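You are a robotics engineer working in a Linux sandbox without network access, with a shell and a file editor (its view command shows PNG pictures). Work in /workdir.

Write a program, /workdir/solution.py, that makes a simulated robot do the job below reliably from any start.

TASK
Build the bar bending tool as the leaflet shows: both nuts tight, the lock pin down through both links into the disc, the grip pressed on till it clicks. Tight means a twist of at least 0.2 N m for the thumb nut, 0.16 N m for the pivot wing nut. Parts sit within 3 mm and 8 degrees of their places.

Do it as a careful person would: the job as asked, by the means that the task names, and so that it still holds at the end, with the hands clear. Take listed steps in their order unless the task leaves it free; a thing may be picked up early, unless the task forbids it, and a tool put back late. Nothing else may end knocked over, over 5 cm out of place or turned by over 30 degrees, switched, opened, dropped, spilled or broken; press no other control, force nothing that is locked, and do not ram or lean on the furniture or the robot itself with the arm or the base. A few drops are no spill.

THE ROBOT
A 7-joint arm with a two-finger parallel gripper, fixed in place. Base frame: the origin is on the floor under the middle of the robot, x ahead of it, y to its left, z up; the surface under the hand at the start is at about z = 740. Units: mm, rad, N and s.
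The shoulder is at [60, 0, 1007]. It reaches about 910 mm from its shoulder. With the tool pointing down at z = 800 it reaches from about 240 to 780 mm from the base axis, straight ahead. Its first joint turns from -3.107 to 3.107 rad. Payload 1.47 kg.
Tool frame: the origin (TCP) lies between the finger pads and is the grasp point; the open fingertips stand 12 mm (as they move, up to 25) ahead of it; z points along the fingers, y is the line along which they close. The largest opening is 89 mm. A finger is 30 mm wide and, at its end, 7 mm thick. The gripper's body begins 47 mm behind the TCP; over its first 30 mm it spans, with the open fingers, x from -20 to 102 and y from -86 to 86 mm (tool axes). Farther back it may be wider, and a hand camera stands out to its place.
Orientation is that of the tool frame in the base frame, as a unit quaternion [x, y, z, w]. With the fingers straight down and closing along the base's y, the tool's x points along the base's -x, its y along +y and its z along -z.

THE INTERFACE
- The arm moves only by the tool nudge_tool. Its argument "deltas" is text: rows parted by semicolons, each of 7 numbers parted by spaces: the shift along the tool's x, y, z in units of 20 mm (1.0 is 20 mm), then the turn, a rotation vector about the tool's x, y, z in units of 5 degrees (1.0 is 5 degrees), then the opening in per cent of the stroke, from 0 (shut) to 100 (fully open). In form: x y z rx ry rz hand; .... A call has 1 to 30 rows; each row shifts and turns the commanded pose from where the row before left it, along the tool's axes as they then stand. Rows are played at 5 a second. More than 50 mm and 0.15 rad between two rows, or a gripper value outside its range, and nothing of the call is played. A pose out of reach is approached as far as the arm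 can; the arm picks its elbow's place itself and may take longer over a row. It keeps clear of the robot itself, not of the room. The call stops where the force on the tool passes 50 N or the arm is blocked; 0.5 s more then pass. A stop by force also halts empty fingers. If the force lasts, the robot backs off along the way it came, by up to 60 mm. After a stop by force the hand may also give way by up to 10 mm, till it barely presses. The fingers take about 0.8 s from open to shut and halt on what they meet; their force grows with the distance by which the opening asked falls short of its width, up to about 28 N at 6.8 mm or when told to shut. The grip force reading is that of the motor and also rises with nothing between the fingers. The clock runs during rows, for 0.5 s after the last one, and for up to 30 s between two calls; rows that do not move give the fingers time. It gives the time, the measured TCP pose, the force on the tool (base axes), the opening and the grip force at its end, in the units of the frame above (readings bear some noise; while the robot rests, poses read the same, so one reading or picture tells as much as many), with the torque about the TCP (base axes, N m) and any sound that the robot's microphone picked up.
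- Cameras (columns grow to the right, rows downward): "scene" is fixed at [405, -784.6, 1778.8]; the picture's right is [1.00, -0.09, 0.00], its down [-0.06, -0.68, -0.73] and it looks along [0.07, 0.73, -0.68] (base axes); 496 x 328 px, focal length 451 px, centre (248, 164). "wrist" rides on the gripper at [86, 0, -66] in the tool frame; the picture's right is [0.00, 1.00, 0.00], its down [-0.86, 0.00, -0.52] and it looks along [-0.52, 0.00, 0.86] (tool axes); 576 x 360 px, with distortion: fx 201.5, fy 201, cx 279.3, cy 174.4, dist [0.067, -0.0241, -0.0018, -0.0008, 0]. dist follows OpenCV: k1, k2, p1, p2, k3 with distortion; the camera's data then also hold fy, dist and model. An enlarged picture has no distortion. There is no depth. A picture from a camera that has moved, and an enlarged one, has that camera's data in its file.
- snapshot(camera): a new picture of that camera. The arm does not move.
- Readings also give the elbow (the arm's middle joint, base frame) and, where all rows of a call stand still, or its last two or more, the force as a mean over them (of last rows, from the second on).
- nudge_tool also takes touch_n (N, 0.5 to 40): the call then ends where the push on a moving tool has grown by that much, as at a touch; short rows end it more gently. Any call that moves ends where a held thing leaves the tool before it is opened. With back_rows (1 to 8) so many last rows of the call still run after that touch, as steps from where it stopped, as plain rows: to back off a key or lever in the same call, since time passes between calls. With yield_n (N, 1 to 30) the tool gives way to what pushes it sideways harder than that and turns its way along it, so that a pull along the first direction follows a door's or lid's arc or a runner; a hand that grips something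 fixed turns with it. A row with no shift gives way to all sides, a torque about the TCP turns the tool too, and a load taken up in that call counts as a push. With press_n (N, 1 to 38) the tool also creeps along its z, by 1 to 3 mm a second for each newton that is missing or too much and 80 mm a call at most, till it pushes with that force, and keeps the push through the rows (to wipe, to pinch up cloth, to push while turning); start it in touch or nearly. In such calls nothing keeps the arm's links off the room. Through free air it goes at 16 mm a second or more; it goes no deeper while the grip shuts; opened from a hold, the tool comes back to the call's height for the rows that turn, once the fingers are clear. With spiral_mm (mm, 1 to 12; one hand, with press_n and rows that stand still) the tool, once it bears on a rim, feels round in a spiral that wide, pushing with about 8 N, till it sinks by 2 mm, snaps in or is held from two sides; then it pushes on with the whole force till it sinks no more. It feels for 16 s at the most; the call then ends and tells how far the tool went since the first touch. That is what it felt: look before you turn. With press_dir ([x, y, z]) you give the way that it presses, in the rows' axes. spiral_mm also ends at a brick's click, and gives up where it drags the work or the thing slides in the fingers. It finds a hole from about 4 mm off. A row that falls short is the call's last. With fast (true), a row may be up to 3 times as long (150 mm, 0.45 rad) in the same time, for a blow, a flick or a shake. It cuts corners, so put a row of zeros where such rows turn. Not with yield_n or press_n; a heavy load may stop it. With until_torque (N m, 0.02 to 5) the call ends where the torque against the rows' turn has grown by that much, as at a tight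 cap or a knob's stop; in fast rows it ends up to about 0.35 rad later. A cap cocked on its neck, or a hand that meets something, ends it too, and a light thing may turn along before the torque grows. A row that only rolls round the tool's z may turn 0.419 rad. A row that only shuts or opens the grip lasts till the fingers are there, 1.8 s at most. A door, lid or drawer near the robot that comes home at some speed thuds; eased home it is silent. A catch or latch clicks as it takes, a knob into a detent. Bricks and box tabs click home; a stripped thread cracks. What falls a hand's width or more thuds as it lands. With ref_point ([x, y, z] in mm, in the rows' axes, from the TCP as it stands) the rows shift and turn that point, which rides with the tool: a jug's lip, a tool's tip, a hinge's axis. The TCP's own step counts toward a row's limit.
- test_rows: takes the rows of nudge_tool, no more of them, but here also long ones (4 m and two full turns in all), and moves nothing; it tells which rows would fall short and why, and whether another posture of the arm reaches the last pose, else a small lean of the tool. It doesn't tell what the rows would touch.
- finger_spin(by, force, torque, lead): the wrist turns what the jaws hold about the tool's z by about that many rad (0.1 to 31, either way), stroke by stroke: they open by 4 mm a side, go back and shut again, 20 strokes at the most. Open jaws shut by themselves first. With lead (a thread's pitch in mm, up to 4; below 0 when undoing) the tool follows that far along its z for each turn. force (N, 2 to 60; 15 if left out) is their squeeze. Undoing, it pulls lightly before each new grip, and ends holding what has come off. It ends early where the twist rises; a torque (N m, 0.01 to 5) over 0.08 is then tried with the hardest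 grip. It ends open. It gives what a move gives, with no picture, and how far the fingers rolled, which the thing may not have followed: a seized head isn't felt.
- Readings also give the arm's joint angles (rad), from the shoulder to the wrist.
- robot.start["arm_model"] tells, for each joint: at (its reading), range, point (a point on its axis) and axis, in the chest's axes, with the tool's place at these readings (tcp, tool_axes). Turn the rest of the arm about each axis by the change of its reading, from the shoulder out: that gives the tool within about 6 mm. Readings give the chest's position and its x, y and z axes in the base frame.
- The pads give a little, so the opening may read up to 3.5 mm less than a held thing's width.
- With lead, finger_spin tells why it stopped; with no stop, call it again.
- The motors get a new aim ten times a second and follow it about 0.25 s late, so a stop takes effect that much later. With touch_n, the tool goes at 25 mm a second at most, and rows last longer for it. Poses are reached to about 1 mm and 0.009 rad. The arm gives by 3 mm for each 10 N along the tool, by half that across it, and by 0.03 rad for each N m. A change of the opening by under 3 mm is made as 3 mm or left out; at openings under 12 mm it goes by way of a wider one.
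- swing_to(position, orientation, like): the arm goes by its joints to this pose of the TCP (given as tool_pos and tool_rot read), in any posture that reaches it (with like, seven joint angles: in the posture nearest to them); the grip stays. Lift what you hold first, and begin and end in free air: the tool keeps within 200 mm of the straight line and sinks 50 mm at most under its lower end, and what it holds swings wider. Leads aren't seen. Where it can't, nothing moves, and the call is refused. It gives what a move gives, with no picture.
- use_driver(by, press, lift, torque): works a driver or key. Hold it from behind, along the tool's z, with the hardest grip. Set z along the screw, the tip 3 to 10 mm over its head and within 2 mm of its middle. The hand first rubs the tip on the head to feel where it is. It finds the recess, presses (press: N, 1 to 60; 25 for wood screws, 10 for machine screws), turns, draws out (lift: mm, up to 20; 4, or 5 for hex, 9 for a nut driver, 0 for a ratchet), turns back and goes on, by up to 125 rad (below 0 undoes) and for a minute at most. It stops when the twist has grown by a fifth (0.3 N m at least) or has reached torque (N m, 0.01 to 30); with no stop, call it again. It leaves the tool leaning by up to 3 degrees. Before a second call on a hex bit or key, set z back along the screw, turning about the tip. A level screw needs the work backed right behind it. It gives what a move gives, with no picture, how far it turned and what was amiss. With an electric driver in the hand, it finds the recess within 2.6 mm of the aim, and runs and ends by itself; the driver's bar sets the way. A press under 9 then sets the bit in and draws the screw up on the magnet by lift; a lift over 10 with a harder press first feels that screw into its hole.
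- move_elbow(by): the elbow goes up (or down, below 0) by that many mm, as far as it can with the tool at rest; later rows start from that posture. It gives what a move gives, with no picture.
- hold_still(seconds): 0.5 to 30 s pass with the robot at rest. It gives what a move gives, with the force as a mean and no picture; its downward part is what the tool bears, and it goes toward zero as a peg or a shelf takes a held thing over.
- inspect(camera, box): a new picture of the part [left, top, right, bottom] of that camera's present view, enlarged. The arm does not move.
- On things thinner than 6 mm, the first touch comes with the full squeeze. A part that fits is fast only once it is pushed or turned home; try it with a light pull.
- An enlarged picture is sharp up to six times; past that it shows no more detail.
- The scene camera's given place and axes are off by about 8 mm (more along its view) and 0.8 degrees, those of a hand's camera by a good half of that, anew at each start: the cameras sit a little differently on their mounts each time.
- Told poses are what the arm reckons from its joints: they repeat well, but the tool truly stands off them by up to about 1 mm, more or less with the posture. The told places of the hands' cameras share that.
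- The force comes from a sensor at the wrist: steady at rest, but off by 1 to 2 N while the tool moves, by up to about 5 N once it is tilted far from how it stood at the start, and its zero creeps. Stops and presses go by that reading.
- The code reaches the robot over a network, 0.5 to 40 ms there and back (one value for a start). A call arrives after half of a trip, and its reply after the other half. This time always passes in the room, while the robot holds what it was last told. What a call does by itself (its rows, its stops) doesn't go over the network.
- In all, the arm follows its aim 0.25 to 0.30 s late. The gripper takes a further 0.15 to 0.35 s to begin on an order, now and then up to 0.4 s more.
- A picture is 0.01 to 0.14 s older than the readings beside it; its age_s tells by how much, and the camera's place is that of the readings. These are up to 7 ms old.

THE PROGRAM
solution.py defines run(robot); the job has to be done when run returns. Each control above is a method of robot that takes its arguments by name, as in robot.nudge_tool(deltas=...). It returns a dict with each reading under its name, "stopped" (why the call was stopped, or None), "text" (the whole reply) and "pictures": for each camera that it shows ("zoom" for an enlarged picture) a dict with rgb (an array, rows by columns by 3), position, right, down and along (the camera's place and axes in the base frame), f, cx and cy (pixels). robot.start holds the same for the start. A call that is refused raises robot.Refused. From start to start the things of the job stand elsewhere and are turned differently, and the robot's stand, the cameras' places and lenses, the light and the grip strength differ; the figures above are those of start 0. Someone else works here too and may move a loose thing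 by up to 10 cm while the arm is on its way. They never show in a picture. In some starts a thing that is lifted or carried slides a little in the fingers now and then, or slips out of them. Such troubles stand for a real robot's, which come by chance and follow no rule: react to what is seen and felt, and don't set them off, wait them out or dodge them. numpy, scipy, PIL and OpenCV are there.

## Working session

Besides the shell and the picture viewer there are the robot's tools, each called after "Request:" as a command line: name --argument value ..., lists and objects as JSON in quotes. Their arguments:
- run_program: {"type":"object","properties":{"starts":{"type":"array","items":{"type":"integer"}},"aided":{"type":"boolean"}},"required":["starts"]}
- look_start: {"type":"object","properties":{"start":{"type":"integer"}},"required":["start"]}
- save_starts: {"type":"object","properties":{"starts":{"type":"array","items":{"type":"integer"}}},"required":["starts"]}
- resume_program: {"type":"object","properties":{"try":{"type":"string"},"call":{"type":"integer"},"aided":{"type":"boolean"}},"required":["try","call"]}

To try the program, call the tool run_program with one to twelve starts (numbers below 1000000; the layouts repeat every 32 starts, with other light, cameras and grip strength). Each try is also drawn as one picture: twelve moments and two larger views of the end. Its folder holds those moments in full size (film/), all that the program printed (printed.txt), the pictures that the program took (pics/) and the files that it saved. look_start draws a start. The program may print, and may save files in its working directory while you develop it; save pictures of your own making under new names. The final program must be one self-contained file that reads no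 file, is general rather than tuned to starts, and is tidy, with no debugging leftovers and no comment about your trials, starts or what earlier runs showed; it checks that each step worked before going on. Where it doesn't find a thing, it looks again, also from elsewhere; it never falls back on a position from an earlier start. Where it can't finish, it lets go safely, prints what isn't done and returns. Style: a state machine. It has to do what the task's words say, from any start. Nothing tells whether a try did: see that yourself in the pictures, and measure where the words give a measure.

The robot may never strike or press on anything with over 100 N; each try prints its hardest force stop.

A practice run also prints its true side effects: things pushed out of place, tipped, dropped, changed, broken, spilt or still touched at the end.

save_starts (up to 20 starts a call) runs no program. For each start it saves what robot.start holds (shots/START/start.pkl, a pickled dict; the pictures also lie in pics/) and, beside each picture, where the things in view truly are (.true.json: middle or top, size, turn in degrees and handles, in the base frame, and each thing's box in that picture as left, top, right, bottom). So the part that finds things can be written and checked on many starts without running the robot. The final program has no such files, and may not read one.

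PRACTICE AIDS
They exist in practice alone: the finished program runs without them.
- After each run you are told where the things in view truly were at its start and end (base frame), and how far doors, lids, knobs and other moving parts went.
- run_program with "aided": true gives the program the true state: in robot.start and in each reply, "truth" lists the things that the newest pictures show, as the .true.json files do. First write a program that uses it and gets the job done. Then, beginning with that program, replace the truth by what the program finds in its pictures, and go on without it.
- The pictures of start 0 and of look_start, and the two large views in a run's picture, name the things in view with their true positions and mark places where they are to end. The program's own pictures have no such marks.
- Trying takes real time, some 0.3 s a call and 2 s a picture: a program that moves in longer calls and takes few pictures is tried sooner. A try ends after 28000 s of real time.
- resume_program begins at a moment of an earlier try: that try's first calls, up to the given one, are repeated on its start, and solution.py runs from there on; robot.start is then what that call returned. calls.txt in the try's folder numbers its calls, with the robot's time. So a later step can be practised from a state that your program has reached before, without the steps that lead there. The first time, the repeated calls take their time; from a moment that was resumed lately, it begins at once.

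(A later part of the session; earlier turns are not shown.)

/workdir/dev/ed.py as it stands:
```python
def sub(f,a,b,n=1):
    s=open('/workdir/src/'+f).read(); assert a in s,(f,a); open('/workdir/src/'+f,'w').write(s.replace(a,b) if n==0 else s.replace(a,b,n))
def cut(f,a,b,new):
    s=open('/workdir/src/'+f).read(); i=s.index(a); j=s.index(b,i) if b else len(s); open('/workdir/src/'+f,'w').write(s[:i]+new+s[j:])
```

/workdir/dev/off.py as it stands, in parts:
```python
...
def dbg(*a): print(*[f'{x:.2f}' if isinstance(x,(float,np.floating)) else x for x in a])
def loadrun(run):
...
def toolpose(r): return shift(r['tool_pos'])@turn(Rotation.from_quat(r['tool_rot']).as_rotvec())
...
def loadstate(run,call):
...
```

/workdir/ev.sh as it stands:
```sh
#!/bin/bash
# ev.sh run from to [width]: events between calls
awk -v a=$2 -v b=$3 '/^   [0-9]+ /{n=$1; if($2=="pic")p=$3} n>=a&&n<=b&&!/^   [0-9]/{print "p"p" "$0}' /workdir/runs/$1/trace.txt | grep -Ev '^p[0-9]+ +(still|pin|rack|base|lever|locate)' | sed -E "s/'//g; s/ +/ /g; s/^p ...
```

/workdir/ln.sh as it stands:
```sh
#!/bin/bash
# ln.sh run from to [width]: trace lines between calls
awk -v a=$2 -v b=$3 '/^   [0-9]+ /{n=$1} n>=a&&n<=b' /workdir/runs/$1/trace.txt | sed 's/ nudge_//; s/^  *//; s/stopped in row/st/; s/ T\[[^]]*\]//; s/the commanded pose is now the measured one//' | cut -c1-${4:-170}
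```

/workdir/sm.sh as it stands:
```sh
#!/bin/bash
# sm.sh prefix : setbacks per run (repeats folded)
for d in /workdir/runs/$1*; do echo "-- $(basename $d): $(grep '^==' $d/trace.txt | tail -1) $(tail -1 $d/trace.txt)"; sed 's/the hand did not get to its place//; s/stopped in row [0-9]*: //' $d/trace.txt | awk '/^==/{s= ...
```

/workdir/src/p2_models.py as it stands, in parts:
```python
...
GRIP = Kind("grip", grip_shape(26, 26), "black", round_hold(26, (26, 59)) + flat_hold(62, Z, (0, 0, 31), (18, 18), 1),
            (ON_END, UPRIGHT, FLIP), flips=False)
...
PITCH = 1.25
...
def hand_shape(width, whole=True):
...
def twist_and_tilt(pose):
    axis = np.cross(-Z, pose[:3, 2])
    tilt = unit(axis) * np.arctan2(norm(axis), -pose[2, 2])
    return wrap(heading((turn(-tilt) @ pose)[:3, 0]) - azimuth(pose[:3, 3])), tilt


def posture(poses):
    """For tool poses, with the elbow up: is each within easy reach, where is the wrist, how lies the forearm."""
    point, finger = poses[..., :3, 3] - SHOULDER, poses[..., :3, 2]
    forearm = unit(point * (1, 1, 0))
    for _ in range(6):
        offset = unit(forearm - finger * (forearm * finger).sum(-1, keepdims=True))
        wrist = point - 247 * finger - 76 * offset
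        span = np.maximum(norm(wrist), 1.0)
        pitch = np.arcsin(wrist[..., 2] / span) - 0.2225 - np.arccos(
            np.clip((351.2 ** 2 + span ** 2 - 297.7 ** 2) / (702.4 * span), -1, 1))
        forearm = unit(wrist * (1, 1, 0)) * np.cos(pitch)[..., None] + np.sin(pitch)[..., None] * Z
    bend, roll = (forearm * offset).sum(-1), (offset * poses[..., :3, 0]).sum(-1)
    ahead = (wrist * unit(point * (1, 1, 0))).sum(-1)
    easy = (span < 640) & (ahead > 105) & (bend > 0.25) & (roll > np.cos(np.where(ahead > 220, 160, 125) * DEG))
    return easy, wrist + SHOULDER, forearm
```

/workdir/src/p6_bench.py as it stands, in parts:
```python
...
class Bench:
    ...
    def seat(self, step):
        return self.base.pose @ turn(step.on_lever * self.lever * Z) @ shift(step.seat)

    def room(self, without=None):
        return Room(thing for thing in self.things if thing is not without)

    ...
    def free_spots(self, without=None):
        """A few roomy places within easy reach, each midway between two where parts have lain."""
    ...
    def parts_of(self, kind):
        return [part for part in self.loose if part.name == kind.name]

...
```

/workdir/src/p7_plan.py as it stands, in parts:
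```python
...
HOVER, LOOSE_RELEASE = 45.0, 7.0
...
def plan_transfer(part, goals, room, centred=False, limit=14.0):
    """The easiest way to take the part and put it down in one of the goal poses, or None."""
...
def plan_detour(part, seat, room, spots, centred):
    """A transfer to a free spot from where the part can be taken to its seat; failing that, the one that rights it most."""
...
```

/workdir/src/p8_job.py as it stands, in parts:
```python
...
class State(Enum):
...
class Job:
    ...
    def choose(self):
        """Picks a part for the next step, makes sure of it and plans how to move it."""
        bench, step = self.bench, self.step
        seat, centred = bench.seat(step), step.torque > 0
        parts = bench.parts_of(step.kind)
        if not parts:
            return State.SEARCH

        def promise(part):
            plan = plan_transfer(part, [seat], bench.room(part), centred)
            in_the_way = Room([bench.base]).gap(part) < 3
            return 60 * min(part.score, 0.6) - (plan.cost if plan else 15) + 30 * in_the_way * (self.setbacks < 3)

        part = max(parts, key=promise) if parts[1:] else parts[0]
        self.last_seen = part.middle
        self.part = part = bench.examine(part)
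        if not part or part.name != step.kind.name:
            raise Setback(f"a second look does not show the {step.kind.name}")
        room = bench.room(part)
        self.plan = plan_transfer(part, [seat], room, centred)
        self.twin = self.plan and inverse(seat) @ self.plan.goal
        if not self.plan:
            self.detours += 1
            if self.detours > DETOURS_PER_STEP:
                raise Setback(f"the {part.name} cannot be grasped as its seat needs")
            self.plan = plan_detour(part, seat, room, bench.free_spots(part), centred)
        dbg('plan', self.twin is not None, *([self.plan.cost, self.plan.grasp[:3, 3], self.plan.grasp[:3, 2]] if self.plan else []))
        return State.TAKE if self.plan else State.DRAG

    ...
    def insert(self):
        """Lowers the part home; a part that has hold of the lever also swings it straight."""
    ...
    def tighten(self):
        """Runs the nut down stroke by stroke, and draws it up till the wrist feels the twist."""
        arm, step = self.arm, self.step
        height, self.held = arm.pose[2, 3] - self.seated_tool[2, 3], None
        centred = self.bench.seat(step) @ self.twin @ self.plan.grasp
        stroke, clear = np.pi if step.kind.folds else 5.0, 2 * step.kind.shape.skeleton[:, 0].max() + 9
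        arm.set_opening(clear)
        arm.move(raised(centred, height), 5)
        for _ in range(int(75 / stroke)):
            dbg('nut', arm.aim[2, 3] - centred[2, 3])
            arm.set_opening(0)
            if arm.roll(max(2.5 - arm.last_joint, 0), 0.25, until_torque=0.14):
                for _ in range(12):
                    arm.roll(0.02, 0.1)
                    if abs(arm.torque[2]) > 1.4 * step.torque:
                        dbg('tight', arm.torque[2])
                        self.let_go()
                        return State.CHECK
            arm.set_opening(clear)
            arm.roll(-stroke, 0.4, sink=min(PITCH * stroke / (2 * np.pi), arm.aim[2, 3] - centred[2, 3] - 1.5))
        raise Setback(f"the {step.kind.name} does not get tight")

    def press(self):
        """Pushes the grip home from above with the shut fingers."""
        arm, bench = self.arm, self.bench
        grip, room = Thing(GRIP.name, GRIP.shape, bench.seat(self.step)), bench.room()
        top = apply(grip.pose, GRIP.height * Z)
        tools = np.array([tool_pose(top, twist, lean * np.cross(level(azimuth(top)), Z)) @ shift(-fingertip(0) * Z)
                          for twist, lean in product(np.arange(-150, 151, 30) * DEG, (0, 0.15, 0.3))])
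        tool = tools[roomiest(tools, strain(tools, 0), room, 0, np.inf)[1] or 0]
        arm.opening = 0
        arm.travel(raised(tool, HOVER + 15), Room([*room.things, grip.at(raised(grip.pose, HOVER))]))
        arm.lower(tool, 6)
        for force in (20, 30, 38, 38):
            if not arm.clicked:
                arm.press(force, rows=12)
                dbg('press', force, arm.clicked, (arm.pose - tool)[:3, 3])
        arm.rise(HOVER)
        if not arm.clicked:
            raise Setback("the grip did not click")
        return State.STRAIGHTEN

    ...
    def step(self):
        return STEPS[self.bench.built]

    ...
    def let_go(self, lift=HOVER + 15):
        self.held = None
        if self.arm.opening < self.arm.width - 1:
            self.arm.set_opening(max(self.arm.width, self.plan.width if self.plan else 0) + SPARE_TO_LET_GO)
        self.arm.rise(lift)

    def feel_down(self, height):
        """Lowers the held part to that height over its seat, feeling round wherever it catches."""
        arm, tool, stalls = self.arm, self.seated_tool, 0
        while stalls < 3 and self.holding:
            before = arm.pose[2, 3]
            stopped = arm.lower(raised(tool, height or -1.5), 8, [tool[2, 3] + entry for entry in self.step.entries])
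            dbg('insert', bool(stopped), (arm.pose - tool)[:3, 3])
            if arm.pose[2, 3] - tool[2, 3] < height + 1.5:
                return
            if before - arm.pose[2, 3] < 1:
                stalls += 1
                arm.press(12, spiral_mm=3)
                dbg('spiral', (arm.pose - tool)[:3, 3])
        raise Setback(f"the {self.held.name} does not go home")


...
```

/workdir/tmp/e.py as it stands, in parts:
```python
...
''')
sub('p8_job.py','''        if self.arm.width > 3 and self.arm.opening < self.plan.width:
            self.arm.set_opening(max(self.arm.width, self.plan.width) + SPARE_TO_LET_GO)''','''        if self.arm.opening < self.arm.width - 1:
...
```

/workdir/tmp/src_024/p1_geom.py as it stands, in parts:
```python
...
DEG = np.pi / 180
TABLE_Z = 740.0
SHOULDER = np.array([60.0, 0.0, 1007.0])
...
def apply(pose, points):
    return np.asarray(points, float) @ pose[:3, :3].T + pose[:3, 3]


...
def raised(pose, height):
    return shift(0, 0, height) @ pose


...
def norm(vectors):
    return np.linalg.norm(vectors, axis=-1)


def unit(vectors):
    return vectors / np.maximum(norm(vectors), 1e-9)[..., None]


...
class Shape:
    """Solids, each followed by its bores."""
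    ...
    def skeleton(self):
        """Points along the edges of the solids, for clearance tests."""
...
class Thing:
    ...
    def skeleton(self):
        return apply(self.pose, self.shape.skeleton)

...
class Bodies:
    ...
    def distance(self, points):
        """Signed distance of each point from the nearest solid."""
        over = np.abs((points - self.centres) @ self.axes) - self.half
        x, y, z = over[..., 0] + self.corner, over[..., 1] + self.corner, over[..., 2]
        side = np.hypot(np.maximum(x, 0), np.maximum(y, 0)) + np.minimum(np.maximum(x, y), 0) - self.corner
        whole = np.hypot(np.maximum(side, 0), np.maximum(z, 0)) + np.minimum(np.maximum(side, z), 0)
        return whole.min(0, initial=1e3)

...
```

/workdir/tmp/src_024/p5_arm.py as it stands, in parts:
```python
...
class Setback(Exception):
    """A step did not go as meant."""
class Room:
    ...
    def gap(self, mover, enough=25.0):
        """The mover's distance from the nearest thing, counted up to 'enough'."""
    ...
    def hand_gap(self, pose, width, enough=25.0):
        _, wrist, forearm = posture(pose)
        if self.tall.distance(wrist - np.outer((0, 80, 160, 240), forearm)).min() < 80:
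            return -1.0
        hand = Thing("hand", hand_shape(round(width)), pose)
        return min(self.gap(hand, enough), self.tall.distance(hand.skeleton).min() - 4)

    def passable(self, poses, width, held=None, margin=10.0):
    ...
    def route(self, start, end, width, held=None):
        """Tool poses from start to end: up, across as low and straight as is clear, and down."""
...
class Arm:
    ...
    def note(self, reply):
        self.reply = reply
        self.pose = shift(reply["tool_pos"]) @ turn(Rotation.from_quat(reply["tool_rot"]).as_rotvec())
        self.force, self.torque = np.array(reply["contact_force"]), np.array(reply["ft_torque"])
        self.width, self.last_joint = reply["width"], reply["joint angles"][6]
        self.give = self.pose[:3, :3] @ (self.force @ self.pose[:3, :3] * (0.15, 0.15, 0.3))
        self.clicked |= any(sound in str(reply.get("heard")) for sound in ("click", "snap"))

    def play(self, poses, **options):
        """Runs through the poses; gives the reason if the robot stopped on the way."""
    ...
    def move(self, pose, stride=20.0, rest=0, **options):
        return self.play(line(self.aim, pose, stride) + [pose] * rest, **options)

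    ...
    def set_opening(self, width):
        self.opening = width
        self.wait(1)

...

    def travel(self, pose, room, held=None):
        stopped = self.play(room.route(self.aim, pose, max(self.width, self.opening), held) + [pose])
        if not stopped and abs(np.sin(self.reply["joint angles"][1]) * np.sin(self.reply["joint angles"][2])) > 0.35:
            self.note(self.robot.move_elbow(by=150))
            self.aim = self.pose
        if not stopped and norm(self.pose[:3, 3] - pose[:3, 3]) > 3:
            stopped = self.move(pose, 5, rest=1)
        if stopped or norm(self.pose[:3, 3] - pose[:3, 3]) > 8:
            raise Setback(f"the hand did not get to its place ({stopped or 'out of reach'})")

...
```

```bash
cd /workdir && ./sm.sh 025; ./ev.sh 025_start6 195 215; ./ln.sh 025_start15 560 620 | tail -70
```

```text
-- 025_start1: == FINISH 20  @592 real 1458.51 cpu 64.70 pics 190
   0 @73 TAKE the square former is not where it was
   15 @403 TAKE the lever link slipped out of the fingers
-- 025_start14: == FINISH 4 plain stop pin @221 real 349.21 cpu 20.72 pics 71
   3 @118 TAKE the thumb nut is not where it was
   4 @198 CHOOSE  (out of reach)
   4 @200 REVIEW  (out of reach) @202 @204 @206 @208 @210 @212 @214 @216 @218 @220
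-- 025_start15: == FINISH 19 grip @619 real 1365.56 cpu 95.16 pics 208
   19 @564 TAKE there is no clear way for the hand @569 @574 @579 @584 @589 @594 @599 @604 @609 @614 @619
-- 025_start2: == FINISH 20  @528 real 1281.25 cpu 55.21 pics 173
-- 025_start6: == FINISH 4 plain stop pin @223 real 350.73 cpu 22.34 pics 74
   4 @200 CHOOSE  (out of reach)
   4 @202 REVIEW  (out of reach) @204 @206 @208 @210 @212 @214 @216 @218 @220 @222
-- 025_start8: == FINISH 20  @554 real 1354.77 cpu 56.79 pics 180
p73 tight 0.28;CHECK@199;p74 check 0.80 [ 0.72 -0.68 0.08] -0.00
CHOOSE@200;p74 !! CHOOSE the hand did not get to its place (out of reach)
RECOVER@201;REVIEW@202;p74 !! REVIEW the hand did not get to its place (out of reach)
RECOVER@203;REVIEW@204;p74 !! REVIEW the hand did not get to its place (out of reach)
RECOVER@205;REVIEW@206;p74 !! REVIEW the hand did not get to its place (out of reach)
RECOVER@207;REVIEW@208;p74 !! REVIEW the hand did not get to its place (out of reach)
RECOVER@209;REVIEW@210;p74 !! REVIEW the hand did not get to its place (out of reach)
RECOVER@211;REVIEW@212;p74 !! REVIEW the hand did not get to its place (out of reach)
RECOVER@213;REVIEW@214;p74 !! REVIEW the hand did not get to its place (out of reach)
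RECOVER@215;
598 t1057.5 n12  p[28.9,-569.6,911.1] F[0.0,0.3,-0.6] w0.0/22.6 j7 -0.208 
599 pic 200
seen [  30. -547.  753.] ['grip/0/96 0.76', 'grip/0/-84 0.57']
second 0.76
plan True 8.29 [13.24  0.   53.19] [-0.5   0.   -0.87]
== TAKE 19 grip @599
!! TAKE there is no clear way for the hand
== RECOVER 19 grip @599
600 t1059.6 n3  p[29.0,-569.4,929.2] F[-0.2,0.2,-0.7] w35.9/0.0 j7 -0.199 
== REVIEW 19 grip @600
601 t1062.6 n12  p[220.9,-348.2,956.7] F[0.5,0.1,-0.3] w0.0/22.4 j7 0.195 
602 pic 201
base 0.74 [ 0.17 -0.09] -0.01
lever 0.00 0.56 -0.37 [374]
== CHOOSE 19 grip @602
603 t1065.7 n12  p[28.8,-570.1,911.3] F[0.1,0.6,-0.7] w0.0/22.5 j7 -0.22 
604 pic 202
seen [  30. -547.  753.] ['grip/0/96 0.75', 'grip/0/-84 0.59']
second 0.75
plan True 8.29 [13.24  0.   53.19] [-0.5   0.   -0.87]
== TAKE 19 grip @604
!! TAKE there is no clear way for the hand
== RECOVER 19 grip @604
605 t1067.8 n3  p[29.4,-569.6,930.0] F[0.5,0.1,-0.7] w35.9/0.0 j7 -0.209 
== REVIEW 19 grip @605
606 t1070.7 n12  p[220.7,-348.7,957.0] F[0.7,0.7,-0.3] w0.0/23.1 j7 0.201 
607 pic 203
base 0.74 [0.07 0.19] -0.01
lever 0.00 0.55 -0.40 [374]
== CHOOSE 19 grip @607
608 t1073.8 n12  p[29.2,-569.9,911.8] F[0.1,0.4,-0.7] w0.0/22.9 j7 -0.22 
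609 pic 204
seen [  30. -547.  753.] ['grip/0/96 0.72', 'grip/0/-83 0.56']
second 0.72
plan True 8.29 [13.24  0.   53.19] [-0.5   0.   -0.87]
== TAKE 19 grip @609
!! TAKE there is no clear way for the hand
== RECOVER 19 grip @609
610 t1075.9 n3  p[29.0,-569.6,929.9] F[0.4,0.3,-0.7] w35.9/0.1 j7 -0.209 
== REVIEW 19 grip @610
611 t1078.9 n12  p[221.1,-348.6,957.2] F[0.9,0.7,-0.3] w0.0/22.1 j7 0.216 
612 pic 205
base 0.74 [-0.1   0.11] 0.01
lever 0.00 0.55 -0.39 [369]
== CHOOSE 19 grip @612
613 t1082.0 n12  p[29.3,-569.7,911.5] F[0.4,0.0,-0.7] w0.0/22.3 j7 -0.243 
614 pic 206
seen [  30. -548.  753.] ['grip/0/96 0.73', 'grip/0/-84 0.60']
second 0.73
plan True 8.29 [13.24  0.   53.19] [-0.5   0.   -0.87]
== TAKE 19 grip @614
!! TAKE there is no clear way for the hand
== RECOVER 19 grip @614
615 t1084.0 n3  p[29.3,-570.2,930.0] F[0.3,0.1,-0.7] w35.9/0.0 j7 -0.222 
== REVIEW 19 grip @615
616 t1087.0 n12  p[221.4,-348.0,957.1] F[0.8,0.3,-0.6] w0.0/23.0 j7 0.237 
617 pic 207
base 0.75 [-0.07  0.01] -0.00
lever 0.00 0.55 -0.40 [373]
== CHOOSE 19 grip @617
618 t1090.1 n12  p[29.6,-569.4,911.4] F[0.1,0.3,-0.2] w0.0/22.7 j7 -0.248 
619 pic 208
seen [  30. -547.  753.] ['grip/0/96 0.75', 'grip/0/-84 0.58']
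second 0.75
plan True 8.29 [13.24  0.   53.19] [-0.5   0.   -0.87]
== TAKE 19 grip @619
!! TAKE there is no clear way for the hand
== FINISH 19 grip @619
620 t1092.8 n6  p[29.4,-569.7,960.3] F[0.1,0.4,-0.6] w35.9/0.1 j7 -0.218 
real 1365.56 cpu 95.16 pics 208
```

```bash
cd /workdir && ./ln.sh 025_start6 192 205 330; ./ln.sh 025_start14 194 201 330; ./ev.sh 025_start14 112 135; ./ev.sh 025_start1 70 95; cat > /tmp/t3.py <<'EOF'
exec(open('/workdir/dev/off.py').read())
for run,c in (('025_start6',200),('025_start14',198)):
    start,log,pics=loadrun(run)
    for i in (c-2,c,c+2):
        r=log[i][2]; print(i+1,r['joint angles'],twist_and_tilt(toolpose(r)))
job=loadstate('025_start15',564); b=job.bench; p=job.plan
end=raised(p.part.pose@p.grasp,HOVER); print(twist_and_tilt(job.arm.aim),job.arm.aim[:3,3],twist_and_tilt(end),end[:3,3],posture(end))
EOF
python3 /tmp/t3.py
```

```text
192 t309.3 n1  p[539.0,230.4,816.5] F[-0.2,0.0,0.1] w34.7/0.1 j7 -0.581 
193 t312.3 n13  p[540.0,229.8,816.0] F[-0.1,0.1,0.0] w34.7/0.1 j7 -3.063 out of reach,approached as far as the arm can: row 9 (row 9: joint 7 at its end (1 is at the shoulder); short by 0.0 mm and 0.297 rad)
nut 1.79
194 t313.5 n1  p[539.2,229.6,815.8] F[1.2,-0.2,0.1] w26.5/28.0 j7 -3.061 
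195 t314.4 n23 {until_torque: 0.14} p[539.4,230.0,815.8] F[0.2,0.2,0.5] w26.5/28.0 j7 -2.904 st 3: the torque grew by the amount asked; 
196 t315.2 n1  p[539.4,230.0,815.8] F[0.3,-0.4,0.2] w26.5/28.0 j7 -2.896 
197 t316.0 n1  p[539.4,230.1,815.8] F[0.1,0.0,0.3] w26.5/28.0 j7 -2.878 
tight 0.28
198 t317.2 n1  p[539.4,230.0,815.8] F[-0.2,0.0,0.1] w32.6/0.1 j7 -2.869 
199 t319.3 n8  p[539.1,229.8,876.3] F[-0.2,0.2,0.0] w32.6/0.1 j7 -2.873 
== CHECK 3 thumb nut @199
200 pic 74
check 0.80 [ 0.72 -0.68  0.08] -0.00
== CHOOSE 4 plain stop pin @200
201 t322.5 n28  p[525.3,255.2,880.3] F[-0.4,0.0,0.0] w0.0/23.5 j7 -3.058 out of reach,approached as far as the arm can: row 3 (row 3: joint 7 at its end (1 is at the shoulder); short by 15.0 mm and 0.122 rad)
!! CHOOSE the hand did not get to its place (out of reach)
== RECOVER 4 plain stop pin @201
202 t324.3 n6  p[525.1,255.0,930.5] F[-0.4,0.1,0.1] w0.0/22.7 j7 -3.056 
== REVIEW 4 plain stop pin @202
203 t325.1 n22  p[525.1,254.9,930.3] F[-0.2,0.1,0.1] w0.0/22.2 j7 -3.056 out of reach,approached as far as the arm can: row 1 (row 1: joint 7 at its end (1 is at the shoulder); short by 5.0 mm and 0.122 rad)
!! REVIEW the hand did not get to its place (out of reach)
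== RECOVER 4 plain stop pin @203
204 t326.1 n2  p[525.1,254.9,930.3] F[-0.4,0.1,0.1] w0.0/22.2 j7 -3.056 
== REVIEW 4 plain stop pin @204
205 t326.9 n22  p[525.1,254.9,930.3] F[-0.4,0.0,0.1] w0.0/23.3 j7 -3.056 out of reach,approached as far as the arm can: row 1 (row 1: joint 7 at its end (1 is at the shoulder); short by 4.0 mm and 0.122 rad)
!! REVIEW the hand did not get to its place (out of reach)
== RECOVER 4 plain stop pin @205
194 t312.8 n23 {until_torque: 0.14} p[390.0,226.8,814.6] F[1.1,0.5,-0.2] w26.5/27.8 j7 -3.002 st 2: the torque grew by the amount asked; 
195 t313.6 n1  p[390.0,226.8,814.6] F[0.8,0.1,-0.4] w26.5/27.7 j7 -2.993 
tight 0.28
196 t314.7 n1  p[390.0,226.8,814.6] F[0.1,0.2,-0.1] w32.8/0.0 j7 -2.985 
197 t316.9 n8  p[389.8,227.2,875.2] F[0.2,-0.1,-0.4] w32.8/0.0 j7 -2.981 
== CHECK 3 thumb nut @197
198 pic 71
check 0.77 [ 0.7  -0.07 -0.06] 0.00
== CHOOSE 4 plain stop pin @198
199 t319.8 n25  p[386.5,243.8,877.6] F[0.7,-0.4,-0.2] w0.0/22.5 j7 -3.061 out of reach,approached as far as the arm can: row 2 (row 2: joint 7 at its end (1 is at the shoulder); short by 11.0 mm and 0.087 rad)
!! CHOOSE the hand did not get to its place (out of reach)
== RECOVER 4 plain stop pin @199
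200 t321.7 n7  p[385.6,244.1,930.5] F[0.2,0.1,-0.4] w0.0/22.5 j7 -3.046 
== REVIEW 4 plain stop pin @200
201 t322.6 n20  p[386.5,242.2,931.2] F[0.4,0.3,0.0] w0.0/22.9 j7 -3.058 out of reach,approached as far as the arm can: row 1 (row 1: joint 2,7 at its end (1 is at the shoulder); short by 3.0 mm and 0.052 rad)
!! REVIEW the hand did not get to its place (out of reach)
== RECOVER 4 plain stop pin @201
INSERT@112;p59 insert False [ 0.08 -0.01 -0.07];CHECK@115;p60 check 0.87 [-0.3 -0.47 -0.26] -0.04
CHOOSE@116;p61 seen [257 373 748] [thumb nut/1/0 0.82, thumb nut/-1/-90 0.34, thumb nut/1/-78 0.34, thrust wash;p61 second 0.82;p61 plan True 0.31 [ 0 0 28.22] [ 0 0 -1];TAKE@118;p62 hover 0.05 [-0.19 -0.96 0 ];p62 !! TAKE the thumb nut is not where it was
RECOVER@120;REVIEW@121;SEARCH@123;p65 seen [217 284 748] [thumb nut/1/0 0.85, thumb nut/-1/-90 0.58, thrust washer/1/0 0.38, thumb nut
CHOOSE@126;p66 seen [217 284 748] [thumb nut/1/0 0.79, thumb nut/-1/-90 0.38, thumb nut/1/-57 0.36, thrust wash;p66 second 0.79;p66 plan True 0.31 [ 0 0 28.22] [ 0 0 -1];TAKE@129;p67 hover 0.84 [-0.05 -0.45 0 ];p68 in hand 0.85 [-0.33 -0.56 0.03] [ 0 -0.1 -0 ];ALIGN@135;
CHOOSE@71;p48 seen [170 364 752] [square former/1/0 0.74, square former/1/0 0.74, small former/1/0 0.40, large;p48 second 0.74;p48 plan True 0.62 [ 0 0 27.9] [ 0 0 -1];TAKE@73;p49 hover 0.06 [1.15 0.43 0 ];p49 !! TAKE the square former is not where it was
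RECOVER@75;REVIEW@76;SEARCH@78;p52 seen [138 420 752] [square former/1/0 0.88, small former/1/0 0.34, square former/1/0 0.30, large
CHOOSE@81;p53 seen [138 420 752] [square former/1/0 0.81, small former/1/0 0.33, square former/1/0 0.26, large;p53 second 0.81;p53 plan True 0.62 [ 0 0 27.9] [ 0 0 -1];TAKE@83;p54 hover 0.80 [-0.68 -0.06 0 ];p55 in hand 0.87 [0.06 0.52 0.26] [-0.02 0.04 -0 ];ALIGN@89;p56 in hand 0.93 [0.41 0.44 0.12] [-0.02 -0.52 0.04];INSERT@94;p57 insert True [ 0.05 0.27 18.63];
199 [-0.621, 1.499, 1.81, 1.82, -1.44, 1.782, -2.873] (np.float64(-2.6356062477911073), array([ 0., -0.,  0.]))
201 [-0.536, 1.597, 1.892, 1.815, -1.517, 1.887, -3.058] (np.float64(-2.4450657906998097), array([ 0., -0.,  0.]))
203 [-0.482, 1.569, 2.004, 1.747, -1.489, 1.995, -3.056] (np.float64(-2.444751182862033), array([ 0., -0.,  0.]))
197 [-0.806, 1.536, 1.887, 2.309, -1.333, 1.782, -2.981] (np.float64(-2.3737948318577855), array([-0.  , -0.01,  0.  ]))
199 [-0.586, 1.913, 2.061, 2.267, -1.534, 2.157, -3.061] (np.float64(-2.2560581409858673), array([ 0.,  0., -0.]))
201 [-0.297, 2.054, 2.395, 2.187, -1.588, 2.496, -3.058] (np.float64(-2.2005467785626105), array([ 0.  , -0.01,  0.  ]))
(np.float64(-0.0004523138039638219), array([ 0., -0.,  0.])) [  28.94 -569.9   911.67] (np.float64(-2.9701646120543765), array([-1.04, -0.12,  0.  ])) [  27.87 -525.49  811.13] (np.True_, array([  21.03, -348.73,  999.53]), array([-0.05, -0.43, -0.9 ]))
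```

```bash
cd /workdir && grep -n "TABLE_Z" tmp/src_022/p5_arm.py tmp/src_022/p7_plan.py tmp/src_022/p2_models.py; ./ln.sh 025_start6 172 192 200 | cut -c1-150; grep -E "^   (17[6-9]|18[0-9]|19[01]) " runs/025_start6/trace.txt | grep -o "T\[[^]]*\]" | tr '\n' ' '; cat > /tmp/t4.py <<'EOF'
exec(open('/workdir/dev/off.py').read())
for run in sorted(glob.glob('/workdir/runs/025*')):
    run=run.split('/')[-1]
    start,log,pics=loadrun(run); lo=[]
    for i,(n,k,r) in enumerate(log):
        if 'tool_pos' in r:
            P=toolpose(r); sk=apply(P,Shape(*hand_shape(20).prisms[8:]).skeleton) if P[2,2]>-0.95 else np.array([[0,0,999]])
            lo.append((round(sk[:,2].min()-740),i+1))
    print(run,sorted(lo)[:3])
EOF
python3 /tmp/t4.py
```

```text
tmp/src_022/p5_arm.py:190:            if pose[2, 3] > TABLE_Z + 110 and posture(pose)[0] and room.hand_gap(pose, self.opening) >= 20:
tmp/src_022/p7_plan.py:52:    usable = (tilt < 62 * DEG) & (abs(tools[:, 2, 1]) < 0.11) & (lowest > TABLE_Z + 0.5)
tmp/src_022/p7_plan.py:119:        start = raised(start, TABLE_Z + 2.5 - hand.at(start).skeleton[:, 2].min())
172 t281.4 n1  p[538.5,231.5,816.8] F[0.0,0.1,0.1] w35.4/0.0 j7 2.149 
173 t284.6 n13  p[538.2,231.5,816.9] F[-0.5,-0.2,0.3] w35.4/0.0 j7 -2.52 
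nut 1.72
174 t286.0 n1  p[539.0,230.5,816.7] F[0.2,-2.4,0.8] w26.9/27.5 j7 -2.519 
175 t290.8 n21 {until_torque: 0.14} p[539.0,230.5,815.3] F[2.0,-2.5,0.1] w26.9/27.9 j7 2.162 
176 t291.9 n1  p[538.8,231.5,816.6] F[-0.3,0.1,0.2] w34.7/0.1 j7 2.166 
177 t295.1 n13  p[538.3,231.7,815.9] F[-0.1,0.1,0.3] w34.7/0.0 j7 -2.499 
nut 1.52
178 t296.5 n1  p[539.5,230.7,816.9] F[-0.2,-2.3,0.5] w27.2/27.9 j7 -2.499 
179 t298.8 n20 {until_torque: 0.14} p[539.4,232.1,816.7] F[2.1,1.3,0.1] w27.2/28.5 j7 -0.812 st 9: the torque grew by the amount asked; 
180 t299.6 n1  p[539.4,232.0,816.7] F[2.4,2.2,0.1] w27.2/27.8 j7 -0.803 
181 t300.4 n1  p[539.3,232.1,816.7] F[3.4,2.7,0.1] w27.2/27.3 j7 -0.778 
182 t301.1 n1  p[539.3,232.0,816.7] F[3.1,2.4,0.1] w27.2/27.5 j7 -0.761 
183 t301.9 n1  p[539.4,231.8,816.6] F[2.9,2.2,0.0] w27.2/27.9 j7 -0.745 
184 t302.7 n1  p[539.3,231.8,816.7] F[3.0,0.6,-0.1] w27.2/28.5 j7 -0.716 
185 t303.5 n1  p[539.3,231.7,816.7] F[3.2,1.0,0.1] w27.2/28.4 j7 -0.702 
186 t304.2 n1  p[539.3,231.5,816.5] F[2.2,0.3,0.1] w27.2/28.1 j7 -0.681 
187 t305.0 n1  p[539.4,231.3,816.5] F[0.7,1.7,0.1] w27.2/28.2 j7 -0.667 
188 t305.8 n1  p[539.2,230.7,816.6] F[-0.4,2.7,0.1] w26.9/27.8 j7 -0.644 
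189 t306.6 n1  p[539.1,230.5,816.6] F[-0.5,2.9,0.1] w26.9/27.7 j7 -0.63 
190 t307.4 n1  p[539.0,230.5,816.6] F[-0.4,1.3,0.3] w26.9/27.8 j7 -0.607 
191 t308.1 n1  p[539.0,230.5,816.6] F[-0.5,0.6,0.3] w26.9/27.7 j7 -0.59 
192 t309.3 n1  p[539.0,230.4,816.5] F[-0.2,0.0,0.1] w34.7/0.1 j7 -0.581 
T[-0.02,-0.04,-0.01] T[-0.02,-0.01,-0.01] T[-0.07,-0.04,-0.02] T[0.02,0.01,-0.09] T[0.03,-0.11,0.09] T[0.09,0.04,0.09] T[0.03,0.01,0.13] T[0.04,-0.15,0.09] T[0.05,0.07,0.11] T[-0.03,-0.2,0.1] T[0.02,0.06,0.11] T[0.03,-0.06,0.09] T[0.03,-0.08,0.01] T[0.04,-0.1,0.05] T[-0.01,-0.01,0.16] T[0.0,-0.03,0.16] 025_start1 [(23, 560), (24, 559), (35, 558)]
025_start14 [(186, 100), (188, 64), (232, 62)]
025_start15 [(25, 542), (26, 541), (42, 540)]
025_start2 [(23, 504), (23, 505), (35, 485)]
025_start6 [(187, 78), (232, 64), (232, 76)]
025_start8 [(22, 530), (23, 531), (35, 510)]
```

```bash
cd /workdir && cat > dev/t_nut.py <<'EOF'
exec(open('/workdir/dev/off.py').read())
for run in sorted(glob.glob('/workdir/runs/%s*'%sys.argv[1])):
    run=run.split('/')[-1]
    start,log,pics=loadrun(run); on=False; s=''
    for i,(n,k,r) in enumerate(log):
        if isinstance(r,str) or 'tool_pos' not in r: continue
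        if k.get('until_torque') and r['stopped']: on=True; s=f"{run} @{i+1} j{np.round(r['joint angles'][1:3],1)} j7 {r['joint angles'][6]:.2f}: "
        if on:
            if r['finger_force']<5: on=False; print(s,'| open %.2f'%r['ft_torque'][2], r.get('heard') or '')
            else: s+='%d '%round(100*r['ft_torque'][2])
EOF
python3 dev/t_nut.py 025; python3 dev/t_nut.py 024; python3 dev/t_nut.py 021;  python3 dev/t_nut.py 020
```

```text
025_start1 @184 j[ 0.2 -0.1] j7 -0.88: -13 12 22 26 24 28  | open 0.00 
025_start1 @518 j[0.3 0. ] j7 0.98: -7 6 7 6 5 3 2 2 0 -1 -4 -2 3  | open -0.02 
025_start1 @534 j[0.3 0.4] j7 -1.63: -21 9 17 19 22 22 23  | open -0.02 
025_start14 @178 j[0.  0.3] j7 -2.14: -9 10 15 16 15 21 17 14 16 14 13 7 13  | open 0.01 
025_start14 @194 j[1.6 1.7] j7 -3.00: -19 28  | open 0.00 
025_start15 @185 j[ 0.1 -2.2] j7 -0.77: -23 14 25 25 31  | open -0.01 
025_start15 @518 j[ 0.1 -0.6] j7 1.38: -22 12 20 21 22 24  | open -0.01 
025_start2 @173 j[0.1 0.5] j7 -2.04: -14 23 23 28  | open 0.00 
025_start2 @476 j[ 0.1 -0.3] j7 1.20: 0 25  | open -0.01 
025_start6 @179 j[0.4 0.3] j7 -0.81: -9 9 9 13 9 11 10 11 9 1 5 16 16  | open -0.01 
025_start6 @195 j[1.6 1.7] j7 -2.90: -21 27 28  | open -0.01 
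025_start8 @171 j[ 0.5 -0.7] j7 2.12: -5 12 18 18 23 25 25 26 31  | open -0.01 
025_start8 @497 j[0.4 0.1] j7 -0.31: -23 7 16 19 19 26  | open -0.02 
024_start3 @315 j[-0.1  0.2] j7 1.55: -6 42  | open -0.01 
024_start9 @197 j[0.1 0.4] j7 -0.82: -9 33  | open 0.01 
021_start0 @182 j[0.3 0.2] j7 -2.13: -8 13 15 8 11 18 24 25 24 30  | open 0.02 
021_start0 @780 j[ 0.5 -0.7] j7 0.95: -12 18 18 18 17 15 16 15 15 14 12 11 9  | open 0.00 
021_start0 @796 j[ 0.4 -0.2] j7 -1.46: -22 5 16 26  | open 0.01 
021_start1 @174 j[ 0.2 -0.3] j7 -0.90: -16 21 27 20 27 30  | open 0.00 
021_start1 @503 j[0.3 0.1] j7 0.97: -6 6 6 5 4 4 2 1 0 -5 -1 3 5  | open -0.02 
021_start1 @519 j[0.3 0.4] j7 -1.60: -23 6 22 21 23  | open -0.02 
021_start5 @157 j[0.4 0.4] j7 -1.96: 1 2 0 8 14 16 7 12 13 15 20 31  | open 0.01 
021_start6 @176 j[ 0.4 -0. ] j7 -0.94: -13 26 35  | open -0.01 
021_start8 @182 j[ 0.6 -0.8] j7 2.02: -7 37  | open -0.01 
021_start8 @541 j[ 0.4 -0.1] j7 2.33: -16 17 16 15 14 11 11 10 9 9 5 6 5  | open -0.02 
021_start8 @557 j[0.4 0.3] j7 -0.16: -24 4 8 24  | open -0.02 
020_start2 @302 j[ 0.1 -0.5] j7 1.18: -9 8 8 4 4 3 2 2 2 1 1 -3 0  | open -0.01 
020_start2 @318 j[ 0.1 -0.2] j7 -1.48: -20 9 18 22 22 23  | open -0.01 
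```

```bash
cd /workdir && grep -E "^   (50[6-9]|51[0-9]|52[0-9]|53[0-9]|54[0-2]) " runs/025_start1/trace.txt | sed 's/ nudge_//; s/^  *//; s/stopped in row/st/; s/{until_torque: 0.14}//; s/the torque grew.*//; s/ t[0-9.]* / /' | cut -c1-130
```

```text
506 n13  p[499.4,254.8,840.3] F[0.1,0.1,-0.4] T[0.02,0.06,-0.01] w18.7/27.3 j7 2.386 
507 n1  p[499.4,254.8,841.3] F[0.1,0.1,-0.1] T[0.0,0.04,-0.01] w53.5/0.1 j7 2.386 
508 n8  p[499.3,254.2,840.3] F[0.2,-0.2,-0.2] T[0.04,0.06,-0.01] w53.5/0.1 j7 -0.635 
509 n1  p[499.4,255.1,840.9] F[0.6,0.4,-0.2] T[0.0,0.06,-0.02] w18.7/27.9 j7 -0.634 
510 n13  p[499.3,254.8,840.3] F[1.2,0.8,-1.0] T[0.02,0.03,-0.04] w18.7/27.8 j7 2.388 
511 n1  p[499.3,254.7,841.2] F[0.5,0.6,-0.4] T[-0.09,0.09,-0.02] w53.5/0.1 j7 2.388 
512 n8  p[499.5,254.4,841.2] F[0.5,-0.1,-0.4] T[0.02,0.09,-0.02] w53.5/0.1 j7 -0.653 
513 n1  p[499.4,254.7,841.4] F[0.2,0.1,-0.3] T[0.03,0.09,-0.02] w18.7/27.6 j7 -0.653 
514 n13  p[499.3,254.7,840.8] F[-0.2,0.0,-0.2] T[0.03,0.0,-0.01] w18.7/27.8 j7 2.395 
515 n1  p[499.3,254.7,840.8] F[-0.2,-0.2,-0.2] T[0.04,-0.01,-0.02] w53.5/0.2 j7 2.395 
516 n8  p[499.6,254.6,841.4] F[-0.1,-0.3,-0.6] T[0.06,0.01,-0.02] w53.5/0.0 j7 -0.632 
517 n1  p[499.4,254.7,841.4] F[-1.0,0.0,-0.3] T[0.07,0.03,-0.02] w18.7/27.8 j7 -0.632 
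518 n13  p[499.5,254.7,841.1] F[0.6,0.1,-0.3] T[0.01,0.07,-0.07] w18.5/27.6 j7 0.983 st 9: 
519 n1  p[499.5,254.6,841.1] F[0.3,-0.1,-0.2] T[0.03,0.04,0.06] w18.5/28.2 j7 0.998 
520 n1  p[499.5,254.6,841.1] F[0.5,-0.1,0.0] T[0.04,0.07,0.07] w18.5/28.2 j7 1.018 
521 n1  p[499.5,254.6,841.1] F[0.2,0.2,-0.2] T[0.01,0.03,0.06] w18.5/28.1 j7 1.04 
522 n1  p[499.5,254.6,841.1] F[0.2,0.3,-0.1] T[-0.02,0.04,0.05] w18.5/28.1 j7 1.058 
523 n1  p[499.5,254.6,841.1] F[0.1,0.4,-0.5] T[-0.05,0.03,0.03] w18.5/27.5 j7 1.077 
524 n1  p[499.5,254.7,841.1] F[0.1,0.4,-0.3] T[-0.04,0.02,0.02] w18.0/27.8 j7 1.098 
525 n1  p[499.4,254.7,841.1] F[0.2,0.0,-0.4] T[0.0,0.04,0.02] w18.0/27.8 j7 1.117 
526 n1  p[499.4,254.7,841.1] F[-0.1,-0.4,-0.4] T[0.07,0.01,0.0] w18.0/27.5 j7 1.138 
527 n1  p[499.4,254.7,841.0] F[0.2,-0.1,-0.4] T[0.02,0.03,-0.01] w18.0/28.2 j7 1.154 
528 n1  p[499.3,254.8,841.0] F[0.3,-0.3,-0.1] T[0.06,0.05,-0.04] w17.5/28.2 j7 1.182 
529 n1  p[499.3,254.8,841.0] F[0.1,-0.2,-0.1] T[0.05,0.03,-0.02] w17.5/28.0 j7 1.197 
530 n1  p[499.3,254.8,841.0] F[0.1,0.1,-0.5] T[0.01,0.04,0.03] w17.5/27.8 j7 1.213 
531 n1  p[499.3,254.8,841.0] F[0.1,0.0,-0.5] T[0.01,0.03,-0.02] w53.5/0.1 j7 1.213 
532 n8  p[499.2,255.1,841.4] F[0.0,-0.1,-0.3] T[0.02,0.01,-0.02] w53.5/0.0 j7 -1.798 
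533 n1  p[499.6,254.4,841.0] F[0.6,0.6,-0.6] T[-0.02,0.07,-0.04] w17.5/28.2 j7 -1.796 
534 n18  p[499.6,254.4,841.0] F[0.3,0.6,-0.5] T[-0.04,0.06,-0.21] w17.5/27.8 j7 -1.63 st 3: 
535 n1  p[499.5,254.5,841.0] F[0.6,0.2,-0.3] T[-0.02,0.09,0.09] w17.3/27.9 j7 -1.621 
536 n1  p[499.5,254.6,841.0] F[0.2,0.1,-0.5] T[0.0,0.05,0.17] w17.3/27.5 j7 -1.602 
537 n1  p[499.5,254.6,841.0] F[0.3,0.2,-0.6] T[-0.02,0.04,0.19] w17.3/27.9 j7 -1.583 
538 n1  p[499.4,254.6,841.0] F[0.3,0.1,-0.6] T[-0.01,0.04,0.22] w17.3/27.8 j7 -1.562 
539 n1  p[499.4,254.6,841.0] F[0.8,0.3,-0.5] T[-0.05,0.09,0.22] w17.3/28.2 j7 -1.543 
540 n1  p[499.5,254.6,841.0] F[0.5,-0.1,-0.4] T[0.0,0.06,0.23] w17.3/28.3 j7 -1.525 
541 n1  p[499.4,254.6,841.0] F[0.4,-0.1,-0.4] T[0.02,0.07,-0.02] w23.5/0.1 j7 -1.517 
542 n8  p[499.1,254.4,900.9] F[0.3,-0.1,-0.4] T[0.03,0.05,-0.03] w23.5/0.1 j7 -1.557 
```

```bash
cd /workdir && python3 - <<'EOF'
import sys; sys.path.insert(0,'/workdir/dev')
from ed import *
cut('p8_job.py','        stroke, clear = np.pi if','    def press(self)','''        notch, clear = np.pi if step.kind.folds else 0.1, 2 * step.kind.shape.skeleton[:, 0].max() + 9
        arm.set_opening(clear)
        arm.move(raised(centred, height), 5)
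        for _ in range(24):
            dbg('nut', arm.aim[2, 3] - centred[2, 3])
            idle = arm.torque[2]
            arm.set_opening(0)
            if arm.roll(max(2.5 - arm.last_joint, 0), 0.25, until_torque=0.14) and self.draw_up(idle) > 1.2 * step.torque:
                self.let_go()
                arm.roll(np.clip(arm.last_joint, -2, 2) - arm.last_joint, 0.4)
                return State.CHECK
            arm.set_opening(clear)
            stroke = max((arm.last_joint + 2.6) // notch * notch, 0)
            arm.roll(-stroke, 0.4, sink=min(PITCH * stroke / (2 * np.pi), arm.aim[2, 3] - centred[2, 3] - 1.5))
        raise Setback(f"the {step.kind.name} does not get tight")

''')
sub('p8_job.py','''    def feel_down(self''','''    def draw_up(self, idle):
        """Turns the nut on in small steps; gives the most twist, over the idle reading, that it bore three steps running."""
        arm, twists = self.arm, [0.0] * 3
        while len(twists) < 30 and arm.last_joint < 2.7 and np.mean(twists[-3:]) < 1.35 * self.step.torque:
            arm.roll(0.02, 0.1)
            twists.append(arm.torque[2] - idle)
        dbg('tight', idle, np.array(twists[3:]))
        return np.convolve(twists, np.ones(3) / 3).max()

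    def feel_down(self''')
cut('p5_arm.py','    def travel(self','        if not stopped and norm(self.pose','''    def keep_elbow_up(self):
        if abs(np.sin(self.reply["joint angles"][1]) * np.sin(self.reply["joint angles"][2])) > 0.35:
            self.note(self.robot.move_elbow(by=150))
            self.aim = self.pose

    def travel(self, pose, room, held=None):
        self.keep_elbow_up()
        stopped = self.play(room.route(self.aim, pose, max(self.width, self.opening), held) + [pose])
        self.keep_elbow_up()
''')
sub('p5_arm.py','''        return min(self.gap(hand, enough), self.tall.distance(hand.skeleton).min() - 4)
''','''        points, on_body = hand.skeleton, hand.shape.skeleton[:, 2] < -45
        return min(self.gap(hand, enough), self.tall.distance(points).min() - 4, points[on_body, 2].min() - TABLE_Z - 4)
''')
cut('p2_models.py','    point, finger = poses',None,'''    point, finger = poses[..., :3, 3] - SHOULDER, poses[..., :3, 2]
    forearm = unit(point * (1, 1, 0))
    for _ in range(6):
        offset = unit(forearm - finger * (forearm * finger).sum(-1, keepdims=True))
        wrist = point - 247 * finger - 76 * offset
        span = np.maximum(norm(wrist), 1.0)
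        pitch = np.arcsin(wrist[..., 2] / span) - 0.2225 - np.arccos(
            np.clip((351.2 ** 2 + span ** 2 - 297.7 ** 2) / (702.4 * span), -1, 1))
        forearm = unit(wrist * (1, 1, 0)) * np.cos(pitch)[..., None] + np.sin(pitch)[..., None] * Z
    bend, roll = (forearm * offset).sum(-1), (offset * poses[..., :3, 0]).sum(-1)
    droop, ahead = (finger * unit(forearm * forearm[..., 2:] - Z)).sum(-1), (wrist * unit(point * (1, 1, 0))).sum(-1)
    easy = (span < 640) & (ahead > 105) & (bend > 0.25) & (droop > -0.5 * bend)
    return easy & (roll > np.cos(np.where(ahead > 220, 160, 125) * DEG)), wrist + SHOULDER, forearm


''')
sub('p8_job.py','''        self.plan = plan_transfer(part, [seat], room, centred)
        self.twin = self.plan and''','''        at_a_dead_end = self.setbacks >= 4 * (self.detours + 1)
        self.plan = None if at_a_dead_end else plan_transfer(part, [seat], room, centred)
        self.twin = self.plan and''')
EOF
cat > /tmp/t3.py <<'EOF'
exec(open('/workdir/dev/off.py').read())
job=loadstate('025_start15',564); b=job.bench; part=b.parts_of(GRIP)[0]
p=plan_transfer(part,[b.seat(job.step)],b.room(part)); print(p)
p=p or plan_detour(part,b.seat(job.step),b.room(part),b.free_spots(part),False); print(p.cost,p.goal)
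EOF
python3 /tmp/t3.py; ./ev.sh 025_start8 515 560; ./ln.sh 025_start8 540 555 120
```

```text
None
0.02256471237355332 [[  -0.     -0.87   -0.5    42.68]
 [   0.     -0.5     0.87 -554.28]
 [  -1.      0.      0.    752.89]
 [   0.      0.      0.      1.  ]]
p170 in hand 0.71 [-0.43 0.42 -0.21] [ 0.02 -1.88 0.07];INSERT@518;p171 insert True [ 0.74 0.33 52.44];p171 insert False [ 0.84 0.63 15.64];p171 insert False [ 0.44 0.53 -0.06];CHECK@523;p172 check 0.77 [0.26 0.55 0.1 ] 0.00
CHOOSE@525;p174 seen [582 -39 753] [grip/0/39 0.79, grip/0/-141 0.61, large former/0/-51 0.13, large former/0/1;p174 second 0.79;p174 plan True 7.40 [16.94 0 45.1 ] [-0.87 0 -0.5 ];TAKE@527;p175 hover 0.67 [-1.15 -0.23 0 ];p176 in hand first 0.51;p176 in hand 0.51 [ 0.04 -0.45 -0.26] [ 0 0.15 -0 ];ALIGN@533;p177 in hand 0.68 [-0.41 -0.32 0.68] [-0.07 -0.27 -0.12];INSERT@538;p178 insert True [ 0.59 -0.1 48.46];p178 insert False [ 0.39 0 20.26];PRESS@542;p178 press 20 False [ 1.88 -0.03 1.72];p178 press 30 True [ 2.48 -0.13 0.62];STRAIGHTEN@547;CHECK@552;p179 check 0.59 [ 0.54 1.11 -1.11] -0.00;FINISH@554;p180 real 1354.77 cpu 56.79 pics 180;
540 t975.3 n11 {touch_n: 8} p[413.9,47.0,849.3] F[0.1,0.7,0.1] w26.8/28.3 j7 2.62 
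insert False [ 0.39  0.   20.26]
541 t976.5 n1  p[413.9,47.0,849.3] F[0.0,0.5,0.3] w32.8/0.1 j7 2.62 
542 t978.6 n8  p[413.2,47.6,909.1] F[0.0,0.4,0.3] w32.8/0.0 j7 2.403 
== PRESS 19 grip @542
543 t983.8 n23  p[423.3,33.9,928.1] F[0.1,0.7,0.3] w0.0/22.6 j7 0.176 
544 t988.4 n20 {touch_n: 6} p[424.4,33.9,870.3] F[-0.6,0.0,3.6] w0.0/22.5 j7 0.141 
545 t991.4 n12 {press_n: 20} p[425.6,33.6,870.0] F[-6.3,-1.5,19.6] w0.0/21.9 j7 0.138 
press 20 False [ 1.88 -0.03  1.72]
546 t994.4 n12 {press_n: 30} p[426.2,33.5,868.9] F[-9.7,-2.8,29.1] w0.0/21.9 j7 0.133 heard: snap
press 30 True [ 2.48 -0.13  0.62]
547 t996.1 n6  p[423.8,34.7,901.3] F[0.5,0.6,0.3] w0.0/22.7 j7 0.162 
== STRAIGHTEN 19 grip @547
548 t998.5 n9  p[424.0,33.6,888.4] F[0.2,0.4,0.2] w52.0/0.0 j7 -0.62 
549 t1002.1 n15 {touch_n: 5} p[424.1,33.5,844.3] F[0.7,0.2,0.6] w52.0/0.0 j7 -0.672 
550 t1004.0 n1  p[424.1,33.5,844.3] F[0.5,0.1,0.3] w25.6/11.3 j7 -0.674 
551 t1005.2 n1  p[424.1,33.5,844.3] F[0.3,0.2,0.3] w32.0/0.1 j7 -0.674 
552 t1007.4 n8  p[424.3,33.5,904.6] F[0.3,0.2,0.4] w32.0/0.1 j7 -0.604 
== CHECK 19 grip @552
553 pic 179
check 0.59 [ 0.54  1.11 -1.11] -0.00
554 pic 180
base 0.66 [0.19 0.72] 0.06
lever 0.00 0.60 -0.05 [152, 215]
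== FINISH 20  @554
555 t1009.6 n7  p[424.6,33.9,960.3] F[0.4,0.3,0.3] w32.0/0.1 j7 -0.588 
real 1354.77 cpu 56.79 pics 180
```

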